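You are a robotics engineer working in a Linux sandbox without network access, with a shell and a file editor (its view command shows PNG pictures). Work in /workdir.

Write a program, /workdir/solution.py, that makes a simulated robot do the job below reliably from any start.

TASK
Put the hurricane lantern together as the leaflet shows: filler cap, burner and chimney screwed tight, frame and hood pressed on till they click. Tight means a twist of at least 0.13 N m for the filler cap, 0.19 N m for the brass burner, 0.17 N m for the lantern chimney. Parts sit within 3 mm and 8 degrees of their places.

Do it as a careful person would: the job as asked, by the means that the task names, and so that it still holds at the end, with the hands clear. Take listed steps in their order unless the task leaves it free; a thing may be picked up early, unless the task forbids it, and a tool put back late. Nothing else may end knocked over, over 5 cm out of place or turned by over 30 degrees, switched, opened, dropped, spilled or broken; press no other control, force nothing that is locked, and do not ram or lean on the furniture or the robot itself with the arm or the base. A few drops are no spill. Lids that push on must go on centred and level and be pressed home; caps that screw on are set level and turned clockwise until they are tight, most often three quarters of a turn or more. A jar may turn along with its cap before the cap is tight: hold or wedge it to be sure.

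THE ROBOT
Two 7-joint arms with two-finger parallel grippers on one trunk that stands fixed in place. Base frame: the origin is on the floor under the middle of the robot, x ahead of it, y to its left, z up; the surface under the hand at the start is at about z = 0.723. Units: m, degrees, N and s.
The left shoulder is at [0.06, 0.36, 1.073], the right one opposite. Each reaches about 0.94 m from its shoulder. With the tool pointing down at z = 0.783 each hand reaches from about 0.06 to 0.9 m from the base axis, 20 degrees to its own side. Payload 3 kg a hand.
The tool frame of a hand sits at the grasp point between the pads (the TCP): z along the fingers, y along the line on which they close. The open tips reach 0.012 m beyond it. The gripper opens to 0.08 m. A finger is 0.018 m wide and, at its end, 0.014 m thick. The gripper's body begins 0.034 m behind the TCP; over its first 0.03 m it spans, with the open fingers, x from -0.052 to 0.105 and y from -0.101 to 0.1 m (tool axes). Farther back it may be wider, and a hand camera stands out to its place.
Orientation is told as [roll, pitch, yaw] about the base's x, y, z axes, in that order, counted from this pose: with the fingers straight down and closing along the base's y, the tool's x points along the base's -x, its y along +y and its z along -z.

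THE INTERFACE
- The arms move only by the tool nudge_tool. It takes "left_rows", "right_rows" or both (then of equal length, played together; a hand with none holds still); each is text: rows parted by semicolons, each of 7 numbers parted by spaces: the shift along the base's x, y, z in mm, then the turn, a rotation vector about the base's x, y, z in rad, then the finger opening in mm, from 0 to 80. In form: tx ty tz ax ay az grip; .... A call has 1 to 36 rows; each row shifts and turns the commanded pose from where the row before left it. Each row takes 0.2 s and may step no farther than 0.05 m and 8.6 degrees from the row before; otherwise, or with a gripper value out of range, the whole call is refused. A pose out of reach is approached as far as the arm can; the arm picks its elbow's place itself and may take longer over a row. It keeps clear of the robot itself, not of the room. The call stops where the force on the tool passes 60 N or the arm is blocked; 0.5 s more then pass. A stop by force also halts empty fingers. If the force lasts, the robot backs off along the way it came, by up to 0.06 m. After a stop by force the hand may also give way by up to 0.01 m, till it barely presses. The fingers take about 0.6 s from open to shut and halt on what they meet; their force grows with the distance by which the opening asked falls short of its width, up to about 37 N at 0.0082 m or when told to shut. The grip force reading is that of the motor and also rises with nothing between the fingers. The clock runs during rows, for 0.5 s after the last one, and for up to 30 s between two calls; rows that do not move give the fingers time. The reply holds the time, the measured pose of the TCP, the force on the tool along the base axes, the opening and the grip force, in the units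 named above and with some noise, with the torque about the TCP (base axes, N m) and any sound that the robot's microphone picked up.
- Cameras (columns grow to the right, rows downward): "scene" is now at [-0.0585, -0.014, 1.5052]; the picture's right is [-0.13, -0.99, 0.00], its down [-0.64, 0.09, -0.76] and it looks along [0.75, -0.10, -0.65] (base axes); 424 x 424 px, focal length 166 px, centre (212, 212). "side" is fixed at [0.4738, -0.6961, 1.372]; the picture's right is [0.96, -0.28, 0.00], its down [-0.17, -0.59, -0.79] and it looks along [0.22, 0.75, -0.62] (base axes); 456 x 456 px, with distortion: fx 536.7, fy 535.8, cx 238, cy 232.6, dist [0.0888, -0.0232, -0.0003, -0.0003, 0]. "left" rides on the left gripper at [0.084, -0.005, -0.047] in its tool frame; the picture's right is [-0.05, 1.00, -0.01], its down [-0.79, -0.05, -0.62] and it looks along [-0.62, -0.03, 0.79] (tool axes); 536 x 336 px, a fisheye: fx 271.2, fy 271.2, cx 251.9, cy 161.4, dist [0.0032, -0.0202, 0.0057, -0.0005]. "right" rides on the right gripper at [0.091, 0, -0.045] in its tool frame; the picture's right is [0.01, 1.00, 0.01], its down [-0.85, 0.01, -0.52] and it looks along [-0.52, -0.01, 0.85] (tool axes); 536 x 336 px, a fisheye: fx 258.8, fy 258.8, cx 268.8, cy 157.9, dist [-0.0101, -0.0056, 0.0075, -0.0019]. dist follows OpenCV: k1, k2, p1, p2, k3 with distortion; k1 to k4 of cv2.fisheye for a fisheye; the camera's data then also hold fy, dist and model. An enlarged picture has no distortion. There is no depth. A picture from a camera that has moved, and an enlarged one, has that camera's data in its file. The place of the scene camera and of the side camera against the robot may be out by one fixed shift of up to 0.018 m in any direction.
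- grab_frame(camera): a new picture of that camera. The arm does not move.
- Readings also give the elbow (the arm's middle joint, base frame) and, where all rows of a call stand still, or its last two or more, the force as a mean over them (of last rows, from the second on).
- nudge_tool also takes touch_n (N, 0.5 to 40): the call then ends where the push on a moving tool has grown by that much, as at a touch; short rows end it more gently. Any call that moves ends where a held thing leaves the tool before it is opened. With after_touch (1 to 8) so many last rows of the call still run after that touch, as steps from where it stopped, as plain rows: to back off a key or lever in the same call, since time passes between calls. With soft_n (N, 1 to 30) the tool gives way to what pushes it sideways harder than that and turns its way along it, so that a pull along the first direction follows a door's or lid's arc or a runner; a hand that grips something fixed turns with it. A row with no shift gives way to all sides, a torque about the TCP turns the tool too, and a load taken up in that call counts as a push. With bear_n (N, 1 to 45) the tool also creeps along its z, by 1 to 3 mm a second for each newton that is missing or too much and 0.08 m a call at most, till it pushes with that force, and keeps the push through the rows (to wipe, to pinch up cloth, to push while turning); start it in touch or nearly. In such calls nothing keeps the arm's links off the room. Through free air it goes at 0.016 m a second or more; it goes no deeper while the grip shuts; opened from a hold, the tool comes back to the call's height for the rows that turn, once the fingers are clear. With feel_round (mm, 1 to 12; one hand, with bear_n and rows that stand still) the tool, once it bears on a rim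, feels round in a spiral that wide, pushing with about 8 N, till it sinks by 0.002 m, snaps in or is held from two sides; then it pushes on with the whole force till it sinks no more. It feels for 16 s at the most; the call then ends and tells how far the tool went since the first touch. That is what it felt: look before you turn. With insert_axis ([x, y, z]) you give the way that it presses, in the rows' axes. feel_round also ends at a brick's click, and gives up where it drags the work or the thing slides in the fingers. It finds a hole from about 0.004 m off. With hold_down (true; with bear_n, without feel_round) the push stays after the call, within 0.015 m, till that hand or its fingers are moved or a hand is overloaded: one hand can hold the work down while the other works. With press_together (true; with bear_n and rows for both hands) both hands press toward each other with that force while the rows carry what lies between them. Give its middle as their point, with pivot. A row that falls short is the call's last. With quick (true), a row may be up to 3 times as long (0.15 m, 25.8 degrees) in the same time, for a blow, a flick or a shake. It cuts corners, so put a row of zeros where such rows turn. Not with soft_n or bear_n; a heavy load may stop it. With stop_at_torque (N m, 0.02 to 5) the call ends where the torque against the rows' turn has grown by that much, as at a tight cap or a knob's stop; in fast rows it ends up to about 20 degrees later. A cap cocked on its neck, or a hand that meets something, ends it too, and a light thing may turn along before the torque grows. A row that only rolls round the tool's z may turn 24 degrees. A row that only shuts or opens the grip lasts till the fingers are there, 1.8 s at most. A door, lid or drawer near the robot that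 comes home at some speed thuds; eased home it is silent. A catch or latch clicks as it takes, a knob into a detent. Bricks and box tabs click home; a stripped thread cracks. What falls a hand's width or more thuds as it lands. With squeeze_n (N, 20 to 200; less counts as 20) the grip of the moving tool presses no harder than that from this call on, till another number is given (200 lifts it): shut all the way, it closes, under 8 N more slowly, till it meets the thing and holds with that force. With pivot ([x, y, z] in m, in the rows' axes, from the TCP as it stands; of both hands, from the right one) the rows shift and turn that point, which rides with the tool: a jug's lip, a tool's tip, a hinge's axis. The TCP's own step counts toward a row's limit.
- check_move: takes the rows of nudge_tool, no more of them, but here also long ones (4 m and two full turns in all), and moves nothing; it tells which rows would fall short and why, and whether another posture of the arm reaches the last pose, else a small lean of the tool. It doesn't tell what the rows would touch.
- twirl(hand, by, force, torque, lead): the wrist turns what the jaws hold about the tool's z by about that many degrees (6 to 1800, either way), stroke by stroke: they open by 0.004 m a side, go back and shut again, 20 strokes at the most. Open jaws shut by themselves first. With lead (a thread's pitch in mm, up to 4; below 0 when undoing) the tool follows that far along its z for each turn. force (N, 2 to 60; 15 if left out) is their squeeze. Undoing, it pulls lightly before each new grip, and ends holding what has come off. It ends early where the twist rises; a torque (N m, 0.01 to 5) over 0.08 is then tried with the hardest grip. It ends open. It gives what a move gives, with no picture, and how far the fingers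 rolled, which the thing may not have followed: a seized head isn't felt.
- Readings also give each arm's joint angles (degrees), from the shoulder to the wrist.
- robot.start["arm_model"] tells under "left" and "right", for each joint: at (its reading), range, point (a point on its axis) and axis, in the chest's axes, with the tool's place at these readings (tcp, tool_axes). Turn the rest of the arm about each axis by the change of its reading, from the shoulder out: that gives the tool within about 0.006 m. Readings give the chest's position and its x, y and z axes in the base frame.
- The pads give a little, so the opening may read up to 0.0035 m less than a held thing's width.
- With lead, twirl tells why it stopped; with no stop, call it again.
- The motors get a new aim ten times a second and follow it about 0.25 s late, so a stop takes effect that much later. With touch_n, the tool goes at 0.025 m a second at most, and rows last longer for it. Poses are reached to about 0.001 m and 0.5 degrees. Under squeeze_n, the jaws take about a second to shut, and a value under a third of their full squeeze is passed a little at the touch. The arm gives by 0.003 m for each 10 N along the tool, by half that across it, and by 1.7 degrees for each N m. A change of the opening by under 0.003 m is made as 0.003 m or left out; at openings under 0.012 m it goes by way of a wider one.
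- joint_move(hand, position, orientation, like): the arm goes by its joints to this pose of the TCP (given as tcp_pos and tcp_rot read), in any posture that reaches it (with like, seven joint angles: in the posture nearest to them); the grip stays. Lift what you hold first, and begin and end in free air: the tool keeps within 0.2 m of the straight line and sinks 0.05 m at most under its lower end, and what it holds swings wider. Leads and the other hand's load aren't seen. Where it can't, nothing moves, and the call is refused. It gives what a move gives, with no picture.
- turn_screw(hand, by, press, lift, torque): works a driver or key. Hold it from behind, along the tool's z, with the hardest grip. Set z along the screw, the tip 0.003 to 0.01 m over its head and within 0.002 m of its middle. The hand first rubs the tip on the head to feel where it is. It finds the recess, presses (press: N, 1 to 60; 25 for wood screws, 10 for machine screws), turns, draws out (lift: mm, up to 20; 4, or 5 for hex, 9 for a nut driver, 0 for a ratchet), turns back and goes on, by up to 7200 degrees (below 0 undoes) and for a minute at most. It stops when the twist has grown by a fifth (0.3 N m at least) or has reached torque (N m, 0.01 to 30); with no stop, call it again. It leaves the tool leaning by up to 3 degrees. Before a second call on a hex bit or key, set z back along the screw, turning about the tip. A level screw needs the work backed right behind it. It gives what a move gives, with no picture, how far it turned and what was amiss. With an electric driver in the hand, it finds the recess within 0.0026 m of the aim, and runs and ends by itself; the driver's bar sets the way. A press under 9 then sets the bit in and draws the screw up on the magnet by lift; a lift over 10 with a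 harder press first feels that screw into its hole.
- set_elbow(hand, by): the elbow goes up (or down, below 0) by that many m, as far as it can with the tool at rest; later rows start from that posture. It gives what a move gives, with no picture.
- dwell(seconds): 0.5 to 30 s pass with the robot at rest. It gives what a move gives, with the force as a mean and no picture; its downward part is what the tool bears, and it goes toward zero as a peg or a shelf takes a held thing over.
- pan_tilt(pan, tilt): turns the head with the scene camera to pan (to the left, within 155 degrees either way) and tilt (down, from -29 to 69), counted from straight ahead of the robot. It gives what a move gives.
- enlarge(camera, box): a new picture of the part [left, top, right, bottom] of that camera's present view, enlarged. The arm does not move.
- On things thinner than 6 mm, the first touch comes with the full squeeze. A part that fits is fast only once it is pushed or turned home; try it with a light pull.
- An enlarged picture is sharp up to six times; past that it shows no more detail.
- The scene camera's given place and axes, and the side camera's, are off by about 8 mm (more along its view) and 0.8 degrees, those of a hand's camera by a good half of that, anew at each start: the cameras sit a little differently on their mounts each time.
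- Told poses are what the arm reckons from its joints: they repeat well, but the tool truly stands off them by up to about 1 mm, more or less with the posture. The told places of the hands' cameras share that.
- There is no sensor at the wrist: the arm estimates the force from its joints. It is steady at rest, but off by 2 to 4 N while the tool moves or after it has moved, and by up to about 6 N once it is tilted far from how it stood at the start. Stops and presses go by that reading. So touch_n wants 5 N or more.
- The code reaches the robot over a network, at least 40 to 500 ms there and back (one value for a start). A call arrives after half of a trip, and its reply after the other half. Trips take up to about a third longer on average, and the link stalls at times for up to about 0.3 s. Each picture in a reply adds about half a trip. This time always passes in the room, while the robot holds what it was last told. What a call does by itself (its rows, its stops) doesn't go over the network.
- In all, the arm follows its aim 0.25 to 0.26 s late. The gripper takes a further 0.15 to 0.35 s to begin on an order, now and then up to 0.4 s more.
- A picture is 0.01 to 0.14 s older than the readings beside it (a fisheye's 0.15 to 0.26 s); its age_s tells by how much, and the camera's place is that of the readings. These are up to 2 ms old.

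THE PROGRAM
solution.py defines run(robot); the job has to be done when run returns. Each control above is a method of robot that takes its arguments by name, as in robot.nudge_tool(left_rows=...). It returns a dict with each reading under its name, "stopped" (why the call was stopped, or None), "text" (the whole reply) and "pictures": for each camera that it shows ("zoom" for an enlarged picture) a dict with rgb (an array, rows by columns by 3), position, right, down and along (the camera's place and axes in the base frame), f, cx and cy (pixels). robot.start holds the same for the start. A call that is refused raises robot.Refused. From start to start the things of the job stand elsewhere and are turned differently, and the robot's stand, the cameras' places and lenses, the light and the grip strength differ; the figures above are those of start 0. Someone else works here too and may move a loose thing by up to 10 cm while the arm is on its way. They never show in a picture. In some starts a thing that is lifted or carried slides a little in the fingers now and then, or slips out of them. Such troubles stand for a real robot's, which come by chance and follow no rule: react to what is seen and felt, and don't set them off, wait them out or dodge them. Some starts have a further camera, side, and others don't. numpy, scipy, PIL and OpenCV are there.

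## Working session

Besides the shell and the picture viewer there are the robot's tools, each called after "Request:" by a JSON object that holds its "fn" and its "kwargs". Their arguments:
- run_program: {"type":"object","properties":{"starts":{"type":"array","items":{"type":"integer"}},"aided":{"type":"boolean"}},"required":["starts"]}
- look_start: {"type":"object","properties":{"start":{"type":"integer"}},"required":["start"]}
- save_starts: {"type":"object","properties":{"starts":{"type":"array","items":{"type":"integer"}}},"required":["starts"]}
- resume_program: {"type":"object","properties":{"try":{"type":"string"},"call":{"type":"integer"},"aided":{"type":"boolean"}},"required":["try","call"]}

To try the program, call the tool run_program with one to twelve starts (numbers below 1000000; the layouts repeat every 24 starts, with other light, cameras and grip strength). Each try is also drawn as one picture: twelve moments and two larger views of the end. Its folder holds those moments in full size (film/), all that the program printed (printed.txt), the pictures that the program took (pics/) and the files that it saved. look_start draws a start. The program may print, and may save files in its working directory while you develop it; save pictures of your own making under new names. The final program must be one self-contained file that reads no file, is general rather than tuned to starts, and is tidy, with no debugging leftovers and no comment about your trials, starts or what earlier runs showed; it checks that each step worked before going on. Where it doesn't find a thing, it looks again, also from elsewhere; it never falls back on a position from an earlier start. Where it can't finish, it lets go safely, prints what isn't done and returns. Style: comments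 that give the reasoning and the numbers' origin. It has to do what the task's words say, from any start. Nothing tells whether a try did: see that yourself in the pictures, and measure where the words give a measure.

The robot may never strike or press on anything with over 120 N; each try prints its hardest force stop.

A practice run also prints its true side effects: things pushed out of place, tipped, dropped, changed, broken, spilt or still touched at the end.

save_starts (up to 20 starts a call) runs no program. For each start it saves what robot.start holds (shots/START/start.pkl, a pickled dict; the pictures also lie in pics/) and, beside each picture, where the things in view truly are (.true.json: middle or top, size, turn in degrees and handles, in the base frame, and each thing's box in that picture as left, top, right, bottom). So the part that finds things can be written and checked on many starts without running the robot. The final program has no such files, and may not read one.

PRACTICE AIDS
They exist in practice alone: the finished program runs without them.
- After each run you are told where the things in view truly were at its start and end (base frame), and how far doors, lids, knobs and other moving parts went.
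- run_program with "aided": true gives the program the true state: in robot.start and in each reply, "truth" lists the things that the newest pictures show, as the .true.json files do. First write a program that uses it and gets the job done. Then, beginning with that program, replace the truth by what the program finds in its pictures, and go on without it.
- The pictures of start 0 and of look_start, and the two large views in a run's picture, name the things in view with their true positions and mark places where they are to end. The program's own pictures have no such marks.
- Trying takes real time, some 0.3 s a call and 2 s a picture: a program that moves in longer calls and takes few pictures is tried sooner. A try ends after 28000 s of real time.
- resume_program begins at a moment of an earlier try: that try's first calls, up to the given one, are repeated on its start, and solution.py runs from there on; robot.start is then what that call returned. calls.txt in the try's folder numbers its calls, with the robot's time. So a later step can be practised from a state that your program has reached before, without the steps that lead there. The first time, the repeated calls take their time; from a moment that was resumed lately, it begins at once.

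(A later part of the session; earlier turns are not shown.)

```bash
cd /workdir && ls runs/048_start128/pics | grep png | sed -n 50,100p | tr '\n' ' '; cat dev/res.sh; cat dev/dbg.py; cat src/c_parts.py
```

```text
144_zoom.png 146_zoom.png 154_zoom.png 163_zoom.png 171_zoom.png 177_zoom.png 184_zoom.png 191_zoom.png 197_zoom.png 202_zoom.png 210_zoom.png 217_zoom.png 224_zoom.png 234_zoom.png 237_zoom.png 239_zoom.png 247_zoom.png 250_zoom.png 252_zoom.png 256_zoom.png 261_zoom.png 268_zoom.png 271_zoom.png 273_zoom.png 275_zoom.png 278_zoom.png 283_zoom.png 290_zoom.png 291_zoom.png 292_zoom.png 293_zoom.png 295_zoom.png 296_zoom.png 297_zoom.png 298_zoom.png 301_zoom.png 302_zoom.png 303_zoom.png 304_zoom.png 307_zoom.png 308_zoom.png 309_zoom.png 310_zoom.png 312_zoom.png 314_zoom.png 316_zoom.png 319_zoom.png 324_zoom.png 325_zoom.png 326_zoom.png 327_zoom.png #!/bin/bash
# res.sh RUN NAME : append checkpoint to solution.py
cd /workdir; d=$(ls -d runs/$1* | head -1)
python3 -c "
import base64,zlib
print('RESUME=%r'%base64.b85encode(zlib.compress(open('$d/ck_$2.pkl','rb').read())))" >> solution.py
echo $d; grep "CHECKPOINT $2 " $d/log.txt; wc -c solution.py
import pickle, time, sys, traceback, io, base64, zlib
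np.set_printoptions(precision=2,suppress=True,linewidth=200)
NAMES={'tank':'lantern tank','cap':'filler cap','burner':'brass burner','wick':'wick holder','cone':'burner cone','plate':'globe plate','globe':'glass globe','guard':'wire guard','frame':'lantern frame','chimney':'lantern chimney','hood':'lantern hood'}
TRUTH={}; SPENT={}; LOG=open('log.txt','w'); NCALL=[0]; JOB=[None]; T0=time.time(); RESUME=None; STOP_AFTER=None
def log(*a): print(*a,file=LOG,flush=True)
def tstr(*ns): return ' | '.join(f"T:{n} {[round(v*1000) for v in t['centre']]} y{t['yaw']:.0f} t{t['tilt']} z{[round(v*1000) for v in t['foot_top_z']]}" for n in ns for t in [TRUTH.get(NAMES[n])] if t)
def who(k=2):
    o=[]; f=sys._getframe(k)
    while f:
        n=f.f_code.co_name
        if n[0] not in '_<' and n not in('call','play','move','shift','fit_lantern','follow_lantern'): o.append(n)
        f=f.f_back
    return o
_call=Link.call
def _dcall(self,name,**k):
    if not TRUTH: TRUTH.update({t['name']:t for t in self.robot.start.get('truth',[])})
    NCALL[0]+=1
    t0=time.time(); r=_call(self,name,**k); t0=time.time()-t0; SPENT[name]=SPENT.get(name,0)+t0
    TRUTH.update({t['name']:t for t in r.get('truth',[])})
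    if name not in('enlarge','grab_frame'):
        extra=[l for l in r['text'].split('\n') if not re.match(r'(t:|stops so far|hardest press|left_|right_|chest|head pan|left joints|right joints)',l)]
        hs=[k['hand']] if 'hand' in k else [h for h in('left','right') if h+'_rows' in k]
        o={a:b for a,b in k.items() if not a.endswith('rows') and a!='hand'}
        s=' '.join(f"{h[0]} {np.array(r[h+'_tcp_pos'])*1000} {np.array(r[h+'_tcp_rot'])} F{np.array(r[h+'_wrist_force'])} Mz{r[h+'_wrist_torque'][2]} w{1000*r[h+'_gripper_width']:.1f}" for h in hs if h+'_tcp_pos' in r)
        with open('joints.pkl','ab') as f: [pickle.dump((NCALL[0],who()[0],h,r[h+'_tcp_pos'],r[h+'_tcp_rot'],r[h+'_joint angles']),f) for h in hs if h+'_tcp_pos' in r]
        log(f"  #{NCALL[0]} {who()[0]} t{r.get('t'):.0f}/{t0:.1f}",o or '',re.sub(r'\s+',' ',s),extra or '')
    elif 'heard' in r['text']: log('  heard in picture',re.findall('heard.*',r['text']))
    return r
Link.call=_dcall
_look=Arm.look; _vinit=View.__init__
def _dvinit(self,picture,*a):
    _vinit(self,picture,*a); self.picture=picture; self.n=NCALL[0]
View.__init__=_dvinit
def _dlook(self,point,radius,*a,**k):
    v=_look(self,point,radius,*a,**k)
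    z=dict(v.picture); z['png']=cv2.imencode('.png',z.pop('rgb'))[1]; j=JOB[0]
    z.update(tag='/'.join(who()[:3]),part=j.loose[0].name if j.loose else '',cam=self.name,call=NCALL[0],tool=(self.pose.p,self.pose.R),width=self.width,mount=self.mount.error.copy(),
             boxes=[(b.pose.p,b.pose.R,b.low,b.high) for b in v.blockers],truth={n:TRUTH.get(m) for n,m in NAMES.items()},point=point)
    with open('shots.pkl','ab') as f: pickle.dump(z,f)
    return v
Arm.look=_dlook
_fit=fit
def _dfit(shape,views,guess,*a,**k):
    F=_fit(shape,views,guess,*a,**k); w=who(); j=JOB[0]
    if w[0]=='find_parts': return F
    n=next((p.name for p in [j.lantern,*j.loose] if p.shape is shape),'?'); t=TRUTH.get(NAMES.get(n)); e=''
    if t: e='err%s t%d'%(np.round(np.r_[F.pose(shape.middle*(n!='tank'))[:2],F.pose(shape.cloud)[:,2].min()]-1000*np.r_[t['centre'][:2],t['foot_top_z'][0]],1),t['tilt'])
    log(' fit',w[0],n,np.round(F.pose.p,1),'d',np.round(F.pose.p-guess.p,1),'tilt %.1f'%F.pose.tilt,'' if shape.is_round else 'yaw %.1f'%heading(F.pose.R[:,0]),'sup %.2f'%F.support,e)
    with open('fits.pkl','ab') as f:
        pts=[]
        for v in views:
            P,_=shape.edges(F.pose.local(v.camera.p)/F.scale,max(1,shape.extent/20)); W=F.pose(P*F.scale); pts.append((v.n,np.float32(v.project(W[v.shows(W)]))))
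        pickle.dump(dict(call=NCALL[0],who=w[0],name=n,pts=pts,sup=F.support,pose=(F.pose.p,F.pose.R),guess=(guess.p,guess.R)),f)
    return F
fit=_dfit
def trace(cls,name,show=lambda j,r,*a:''):
    f=getattr(cls,name)
    def _g(self,*a,**k):
        log('>>',name,*[p.name for p in a if hasattr(p,'name')],'(%.0fs)'%(time.time()-T0))
        try: r=f(self,*a,**k)
        except Trouble as e: log('!! TROUBLE',name,e,tstr(*[p.name for p in a if isinstance(p,Part)])); raise
        s=show(self,r,*a)
        if s: log('<<',name,s)
        return r
    setattr(cls,name,_g)
def _perr(p):
    t=TRUTH.get(NAMES[p.name])
    return '%s %s'%(p.name,'none' if not p.pose else '?' if not t else '%.0f t%.0f/%d'%(np.linalg.norm(p.middle-1000*np.array(t['centre'])),p.pose.tilt,t['tilt']))
trace(Job,'find_parts',lambda j,r,*a:' | '.join(map(_perr,j.loose)))
trace(Job,'calibrate',lambda j,r,arm:'%s %.4f'%(arm.mount.error,r))
trace(Job,'choose_spot',lambda j,r:str(r.p))
def _plan(r): return 'x lean 0 cost 999' if not r.arm else '%s lean %.0f cost %.1f w%.0f %s'%(r.arm.name,angle_between(r.grasp.axis,-Z)*np.sign(-r.grasp.R[2,0]+1e-9),r.cost,r.grip.width,'ASIDE %s tilt %.0f'%(r.goal.p.round(),r.goal.tilt) if r.aside else '')
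_pick=Job.pick
def _dpick(self,part,plan): log('<< plan',_plan(plan),'from tilt %.0f'%part.pose.tilt,tstr(part.name)); return _pick(self,part,plan)
Job.pick=_dpick
for _n in('locate','pick','insert','screw','press_home','let_go','survey','set_down','clear_away','shove'): trace(Job,_n)
trace(Job,'inspect',lambda j,r,p,*a:'%s high %s off %s tilt %.1f %s'%(p.name,r,np.round((p.pose or Pose()).p-(j.lantern.pose@p.seat).p,1),(p.pose or Pose()).tilt,tstr('tank',p.name)))
def checkpoint(name,job):
    G=globals(); robot=job.link.robot
    class P(pickle.Pickler):
        def persistent_id(s,o):
            if o is robot: return 'robot'
            if o is job.link.readings: return 'readings'
            if isinstance(o,type) and G.get(o.__name__) is o: return o.__name__
        def reducer_override(s,o): return (Shape,(o.bodies,o.is_round,o.riders)) if isinstance(o,Shape) else NotImplemented
    with open(f'ck_{name}.pkl','wb') as f: P(f).dump((NCALL[0],TRUTH,job))
    log('CHECKPOINT',name,'call',NCALL[0])
def restore(robot):
    class U(pickle.Unpickler):
        def persistent_load(s,i): return robot if i=='robot' else robot.start if i=='readings' else globals()[i]
    NCALL[0],t,state=U(io.BytesIO(zlib.decompress(base64.b85decode(RESUME)))).load(); TRUTH.update(t); return state
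class Halt(Exception): pass
_persist=Job.persist
def _dpersist(self,name):
    self.link.call('dwell',seconds=.5); checkpoint(name,self); _persist(self,name)
    if name==STOP_AFTER: raise Halt
Job.persist=_dpersist
_run=run; _jinit=Job.__init__
def _djinit(self,robot):
    JOB[0]=self
    if RESUME:
        self.__dict__.update(restore(robot).__dict__)
        fresh={p.name:p for p in make_parts(self.lantern.shape.radius/SHAPES['tank'].radius if len(self.loose)>2 else self.loose[0].shape.radius/SHAPES[self.loose[0].name].radius if self.loose else 1)}
        for p in [self.lantern,*self.loose]:
            for k,v in fresh[p.name].__dict__.items():
                if k not in p.__dict__ or (p is not self.lantern and k not in('pose','handled','mistaken')): setattr(p,k,v)
        self.__dict__.setdefault('placed',[]); self.mishaps=collections.Counter()
    else: _jinit(self,robot)
Job.__init__=_djinit
def run(robot):
    try: _run(robot)
    except Halt: pass
    except Exception: log(traceback.format_exc()); print(traceback.format_exc()[-600:])
    log('END %.0fs'%(time.time()-T0),{k:round(v) for k,v in SPENT.items()}); print('calls',NCALL[0],'%.0fs'%(time.time()-T0))
# --------------------------------------------------------------------------------------
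# The lantern's parts, measured in close-ups of a lantern whose tank is 118 mm across.
# All parts of one lantern share one scale, which is measured on the tank.
# --------------------------------------------------------------------------------------

SOCKET_X = 48.9  # the frame's two sockets lie on the tank's x axis,
FILLER_Y = -41.2  # the filler neck on its y axis
COLLAR = 95.6  # over the frame's feet, where its collar begins that goes over the globe
BOARD_THICKNESS = 6.5
TIP = 12.0  # the fingertips reach so far beyond the TCP


def bore(radius, depth):
    """The start of a profile whose foot is hollow."""
    return [(0, depth, 0), (radius, depth, 0), (radius, 0, 1)]


def frame_leg(side):
    path = [(SOCKET_X, 14.5), (SOCKET_X, 23.1), (55.5, 38.2), (55.5, 84.1), (45.0, 103.0), (30.0, 103.4)]
    pin = Lathe("blue", [(0, 0, 0), (3.5, 0, 1), (4.3, 1.2, 0), (4.3, 14.5, 0)], Pose(side * SOCKET_X * X))
    return [pin] + tube("blue", 4.7, [(side * x, 0, z) for x, z in path])


SHAPES = {
    "tank": Shape([
        Lathe("blue", [(0, 0, 0), (59.6, 0, 1), (59.6, 2, 0), (57.4, 6, 0), (57.4, 28.9, 0), (58.9, 29.7, 1),
                       (57.0, 31.9, 1), (0, 31.9, 0)]),
        Lathe("brass", [(9.7, 31.9, 1), (9.7, 43.9, 1), (6.7, 43.9, 1), (6.7, 31.9, 0)]),
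        Lathe("brass", [(6.3, 31.9, 1), (6.3, 39.5, 0), (5.5, 40.7, 0), (4.6, 40.7, 1), (0, 40.7, 0)],
              Pose(FILLER_Y * Y)),
        *(Lathe("blue", [(7.7, 31.9, 1), (7.7, 45.8, 1), (4.9, 45.6, 1), (4.9, 31.9, 0)], Pose(side * SOCKET_X * X))
          for side in (1, -1))], is_round=False),
    "cap": Shape([Lathe("brass", [*bore(7.4, 9), (10.9, 0, 1), (10.9, 11.4, 0), (9.8, 14.1, 1), (0, 14.1, 0)])]),
    "burner": Shape([Lathe("brass", [*bore(10.7, 12), (16.5, 0, 1), (16.4, 17.8, 1), (7.4, 18.3, 1), (7.4, 30.0, 1),
                                     (4.3, 29.7, 1), (4.3, 15, 0)])]),
    "wick": Shape([
        Lathe("steel", [(0, 0, 0), (3.0, 0, 0), (3.7, 2, 0), (3.7, 35.2, 0)]),
        Lathe("brass", [(3.7, 35.2, 0), (6.4, 35.2, 1), (6.4, 45.9, 1), (3.4, 45.9, 1)]),
        Lathe("dark", [(3.4, 45.9, 0), (3.4, 50.0, 0), (2.3, 51.6, 0), (0, 51.6, 0)])]),
    "cone": Shape([Lathe("steel", [*bore(18.4, 30), (23.9, 0, 1), (23.9, 24.6, 1), (19.7, 24.6, 1), (19.7, 31.8, 0),
                                   (17.7, 40.8, 0), (11.0, 48.6, 1), (8.5, 48.6, 1)]),
                   Lathe("dark", [(8.5, 48.6, 0), (0, 48.6, 0)])]),
    "plate": Shape([Lathe("blue", [(20.3, 0, 1), (41.4, 0, 1), (41.4, 8.6, 1), (39.6, 8.6, 1), (39.6, 2.4, 1),
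                                   (25.0, 2.4, 1), (25.0, 8.6, 1), (23.1, 8.6, 1), (23.1, 2.4, 1), (20.3, 2.4, 1),
                                   (20.3, 0, 0)])]),
    "globe": Shape([Lathe("clear", [(28.7, 0, 1), (28.7, 6.5, 0), (32.3, 15.0, 0), (33.9, 21.7, 0), (34.7, 28.0, 0),
                                    (33.0, 40.8, 0), (24.7, 64.0, 0), (24.7, 72.4, 1), (22.2, 72.4, 1)])]),
    "guard": Shape([ring("steel", 36.6, 38.7, 0, 2.2), ring("steel", 36.6, 38.7, 45.3, 47.5)]),
    "frame": Shape([
        Lathe("blue", [(26.0, COLLAR, 1), (29.3, COLLAR, 1), (29.3, 108.8, 1), (18.1, 108.8, 0)]),
        Lathe("brass", [(18.1, 108.8, 1), (18.1, 116.3, 1), (15.0, 116.3, 1), (15.0, 103.8, 0)]),
        *frame_leg(1), *frame_leg(-1)], is_round=False),
    "chimney": Shape([Lathe("blue", [*bore(19.1, 20), (23.3, 0, 1), (23.3, 21.9, 0), (22.2, 24.6, 1), (6.6, 24.7, 1)]),
                      Lathe("steel", [(6.6, 24.7, 0), (6.6, 30.6, 0), (5.6, 32.2, 1), (0, 32.2, 0)])]),
    "hood": Shape([Lathe("blue", [*bore(7.0, 8), (27.7, 0, 1), (27.7, 3.8, 1), (10.1, 14.3, 0), (4.7, 14.3, 1)]),
                   Lathe("brass", [(4.7, 14.3, 0), (4.7, 21.0, 0), (9.5, 21.0, 1), (9.5, 26.7, 0), (7.4, 28.7, 0),
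                                   (0, 28.7, 0)])]),
}


class Grip:
    """Where the fingers hold a part by its top end: how far down the pads may come over its foot, how wide
    it is there, and how far that is from its axis (the plate and the guard are wider than the jaws open).
    short: how much sooner than with its highest grip the fingers then meet what it goes on
    spare: how much wider than it the jaws open
    feel:  how much deeper the fingers go, to feel for what it stands on
    shy:   how much less far across it they come, to keep off what it lies on
    """
    LEANS = (0, 10, 20, 30, 40, 50, 60, 72, 85, -15, -30, -45, -60, -72)
    PIVOT = Y  # the tool's axis that lies square to the part's

    def __init__(self, scale, height, width, off_axis=0.0, short=0.0, spare=15, feel=0, shy=0, leans=None):
        self.height, self.width, self.off_axis, self.short = scale * np.array([height, width, off_axis, short])
        self.opening, self.feel, self.shy, self.leans = min(self.width + spare, 80), feel, shy, leans or self.LEANS

    def grasp(self, azimuth, lean):
        """The tool's pose in the part's own axes. The more the fingers lean, the nearer the pads'
        low corner comes to the line of contact, so that the pads still cover it."""
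        R = tool_axes(azimuth, lean)
        ahead = about(Z, azimuth) @ X * (1 if lean >= 0 else -1)
        corner = self.height * Z + ahead * (np.interp(abs(lean), [0, 20, 45, 90], [-9, -3, 0, 4.5]) - self.shy)
        return Pose(corner - R @ [9 if lean >= 0 else -9, -self.off_axis, TIP], R)


class BodyGrip(Grip):
    """For a fallen part, from its side or its foot: its thickest place lies 6 mm inside the fingertips."""
    LEANS = (*range(-170, -60, 10), *range(70, 190, 10))

    def grasp(self, azimuth, lean):
        R = tool_axes(azimuth, lean)
        return Pose(self.height * Z - R @ [0, -self.off_axis, TIP - 6 + self.shy], R)


class EndGrip(Grip):
    """For a fallen part, from end to end. The fingertips come as near to its axis as off_axis."""
    LEANS, PIVOT = (90, -90), X

    def grasp(self, azimuth, lean):
        R = about(Z, azimuth) @ about(X, lean) @ DOWN
        return Pose(self.height * Z - R @ [0, 0, TIP + self.off_axis], R)


def levelled(pose):
    """A round part's pose with its x axis level, so that one of its grasps is level too."""
    return Pose(pose.p, about(Z, heading(pose.axis) + 90) @ about(X, pose.tilt) if pose.tilt > 0.1 else np.eye(3))


class Part(Thing):
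    """A part and how it is handled.
    heights: of its foot over the tank's foot as it meets its mate, as far as the hand can lower
             it, and at home
    grips:   to put it on with, the better one first; spare_grips are for picking it up after a fall
    rests:   the tilts at which its outline lets it lie steady
    twist:   what the task calls tight (N m); turn_grip is the grip for that
    """

    def __init__(self, scale, name, heights, grips, spare_grips=(), rests=(0,), twist=0, turn_grip=None, clicks=False):
        super().__init__(SHAPES[name].scaled(scale))
        self.name, self.rests, self.twist, self.clicks = name, rests, twist, clicks
        self.entry, self.lowered, home = scale * np.array(heights)
        # Stopped by more than this short of lowered, it stands on a rim: half the rim's height, and the 0.6 mm
        # by which a touch tends to be felt early. The frame's collar meets the globe's rim last of all.
        self.snag = (2.6 if name == "frame" else min(self.entry - self.lowered, 8)) / 2 + 0.6
        self.seat = Pose([0, scale * FILLER_Y * (name == "cap"), home])
        self.grips, self.spare_grips, self.turn_grip = grips, spare_grips, turn_grip or grips[0]
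        self.off_axis = grips[0].off_axis > 0
        self.azimuths = np.array([90, 270]) if name == "frame" else np.arange(0, 360, 15)
        self.squeeze = 20 if name == "globe" else 200  # the gentlest grip for glass
        # The share of its edges that shows in a good picture: less of glass and of thin wire.
        self.clarity = {"globe": 0.35, "guard": 0.5, "plate": 0.55}.get(name, 0.65)
        self.handled = False  # it has been in the hand
        self.mistaken = []  # where something else was taken for it

    @property
    def fallen(self):
        """It could stand, but does not."""
        return self.rests[0] == 0 and self.pose.tilt > 40

    @property
    def usable_grips(self):
        """From above, no finger gets into a ring that has fallen on its side."""
        if self.pose.tilt < 40:
            return self.grips
        return [*self.spare_grips, *([] if self.off_axis else self.grips)]

    def rest_from(self, tilt):
        """The rest that it topples to. Its balance is a guess, so this errs toward the worse,
        except for the squat guard."""
        return min(self.rests, key=lambda rest: abs(rest - tilt - (-5 if self.name == "guard" else 14)))

    def settled(self, pose, ground):
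        R = about(unit(np.cross(Z, pose.axis)), self.rest_from(pose.tilt) - pose.tilt) @ pose.R
        settled = Pose([*pose(self.shape.middle)[:2], ground] + self.shape.rest(R), R)
        return levelled(settled) if self.shape.is_round else settled

    def flipped(self, pose):
        return pose.turned(about(pose.R[:, 0], 180), pose(self.shape.middle))


def make_parts(scale):
    """In the leaflet's order."""
    part, grip = (functools.partial(kind, scale) for kind in (Part, Grip))
    body, ends = (functools.partial(kind, scale, spare=9) for kind in (BodyGrip, EndGrip))
    return [
        part("tank", (0, 0, 0), [grip(33.9, 19.4)]),
        part("cap", (40.7, 35.5, 32.0), [grip(6.0, 21.8)], [body(3.5, 21.8, shy=2), ends(7.0, 14.1, -4.0)],
             (0, 88, 180), twist=0.13),
        part("burner", (43.9, 38.2, 32.4), [grip(19.8, 14.8)], [body(8.0, 33.0), ends(15.0, 30.0, -10.0)],
             (0, 90, 128, 180), twist=0.19, turn_grip=grip(8.0, 33.0)),
        part("wick", (62.4, 27.2, 27.2),
             [grip(37.2, 12.8), grip(27.0, 12.8, short=6.0, spare=9, shy=6.5, leans=(45, 55, -45, -55)),
              grip(22.0, 12.8, short=17.2)],
             [body(40.5, 12.8, shy=2.8), body(10.0, 7.4, shy=4.1), ends(25.8, 51.6, -2.0)], (86,)),
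        part("cone", (79.0, 32.0, 32.0), [grip(16.0, 47.8)], [body(12.0, 47.8)], (0, 92, 180)),
        # The plate's hole leaves a finger little room, and only 2 mm of its rims stand over its stand's peg.
        part("plate", (80.6, 76.5, 56.6),
             [grip(6.3, 18.3, 32.2, spare=10, feel=4, leans=(0,)), grip(3.6, 18.3, 32.2, short=2.7, spare=10)],
             [body(-2.0, 22.0, 30.3, shy=2)], (0, 180)),
        part("globe", (65.2, 59.3, 59.3), [grip(65.0, 49.4)], [body(28.0, 69.4, shy=2)], (0, 103, 180)),
        part("guard", (131.7, 93.0, 59.3), [grip(41.0, 3.3, 37.7)], [ends(23.8, 47.5, 29.0)], (0, 90)),
        part("frame", (45.8, 33.3, 32.0), [grip(110.0, 36.2)],
             [body(65.0, 9.4, 55.5, leans=(80, 95, 110, 125, -80, -95, -110, -125))], (74, 180), clicks=True),
        part("chimney", (148.3, 145.5, 141.0), [grip(12.0, 46.6)], [body(9.0, 46.6)], (0, 90, 155, 180), twist=0.17),
        part("hood", (173.2, 167.2, 165.8), [grip(18.0, 19.0)], [body(1.9, 55.4)], (0, 128, 180), clicks=True),
    ]


def make_board(scale):
    """The felt board's wooden rim, and the stands that are fixed on it."""
    corners = np.array([(1, 1, 0), (1, -1, 0), (-1, -1, 0), (-1, 1, 0), (1, 1, 0)])
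    lines = [corners[k:k + 2] * half for k in range(4) for half in ((138, 333, 0), (132, 327, 0))]
    stands = [ring("wood", 1, radius, 0, height, Pose([x, y, 0])) for x, y, radius, height in (
        (-80, 257, 7, 37), (-78, -160, 9, 16), (-78, -258, 9, 16), (49, 267, 27, 14))]
    return Shape([Lines(scale * np.array(lines))], is_round=False), Shape(stands).scaled(scale)
```

```bash
cd /workdir && python3 - <<'P'
import cv2,numpy as np
d='runs/048_start128/pics/'
ns=[261,268,273,278,283,290,291,292]
ims=[cv2.resize(cv2.imread(f'{d}{n}_zoom.png'),(400,400)) for n in ns]
cv2.imwrite('view/m128.png',np.vstack([np.hstack(ims[:4]),np.hstack(ims[4:])]))
P
ls runs/048_start128/pics | sed -n 1,6p
```

```text
000_left.json
000_left.png
000_right.json
000_right.png
000_scene.json
000_scene.png
```

View /workdir/view/m128.png

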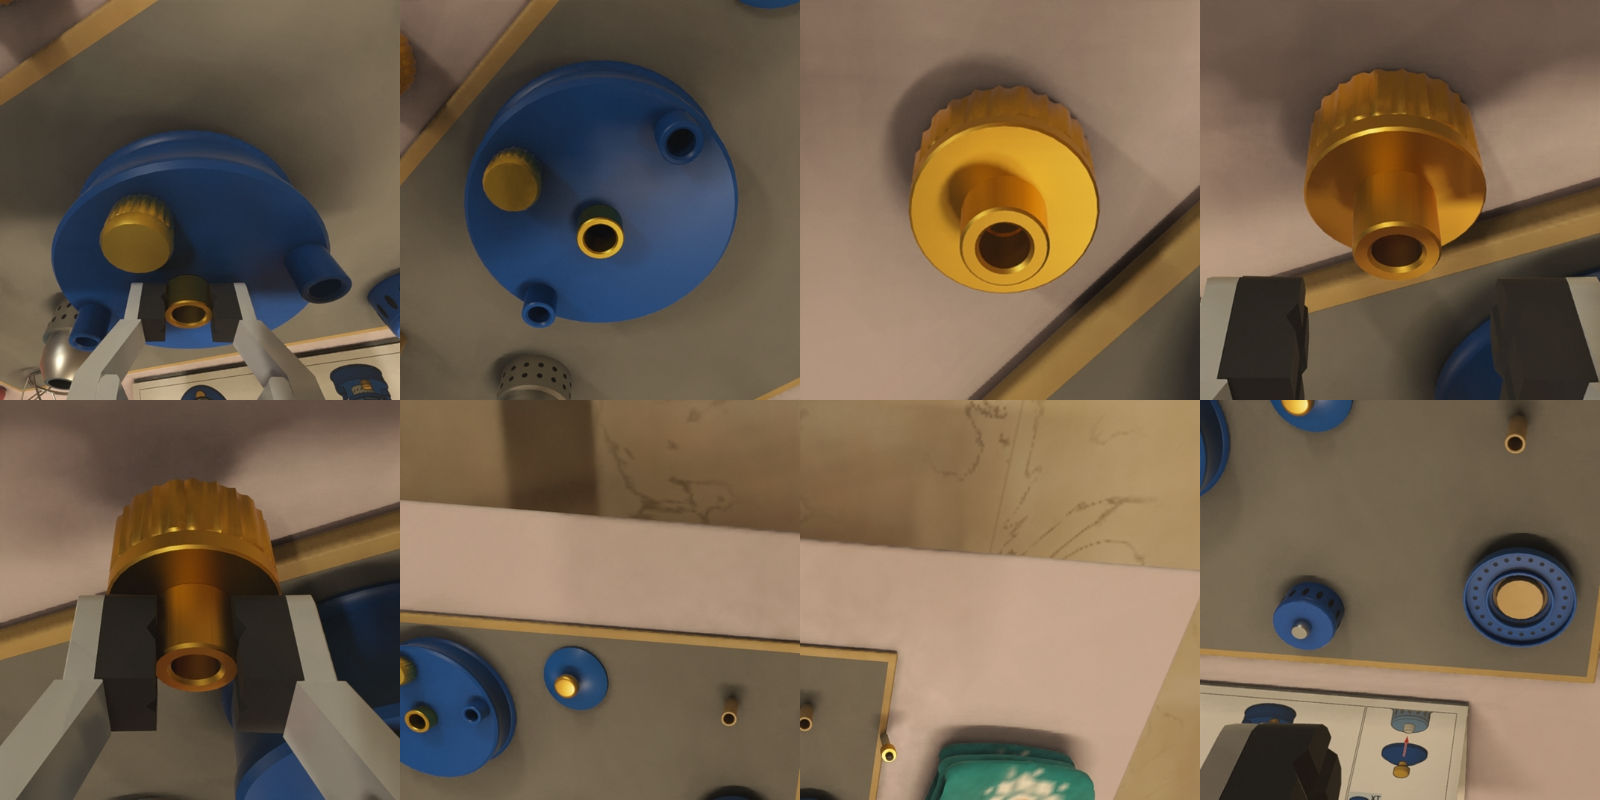

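```bash
cd /workdir && python3 - <<'P'
import cv2,numpy as np,glob,json
d='runs/048_start130/pics/'
fs=sorted(glob.glob(d+'*_zoom.png'),key=lambda f:int(f.split('/')[-1].split('_')[0]))
print(len(fs))
sel=fs[-125:-29]
ims=[]
for f in sel:
    im=cv2.resize(cv2.imread(f),(150,150)); cv2.putText(im,f.split('/')[-1].split('_')[0],(2,14),0,0.5,(0,255,255),1); ims.append(im)
cv2.imwrite('view/m130.png',np.vstack([np.hstack(ims[k:k+12]) for k in range(0,96,12)]))
P
```

```text
276
```

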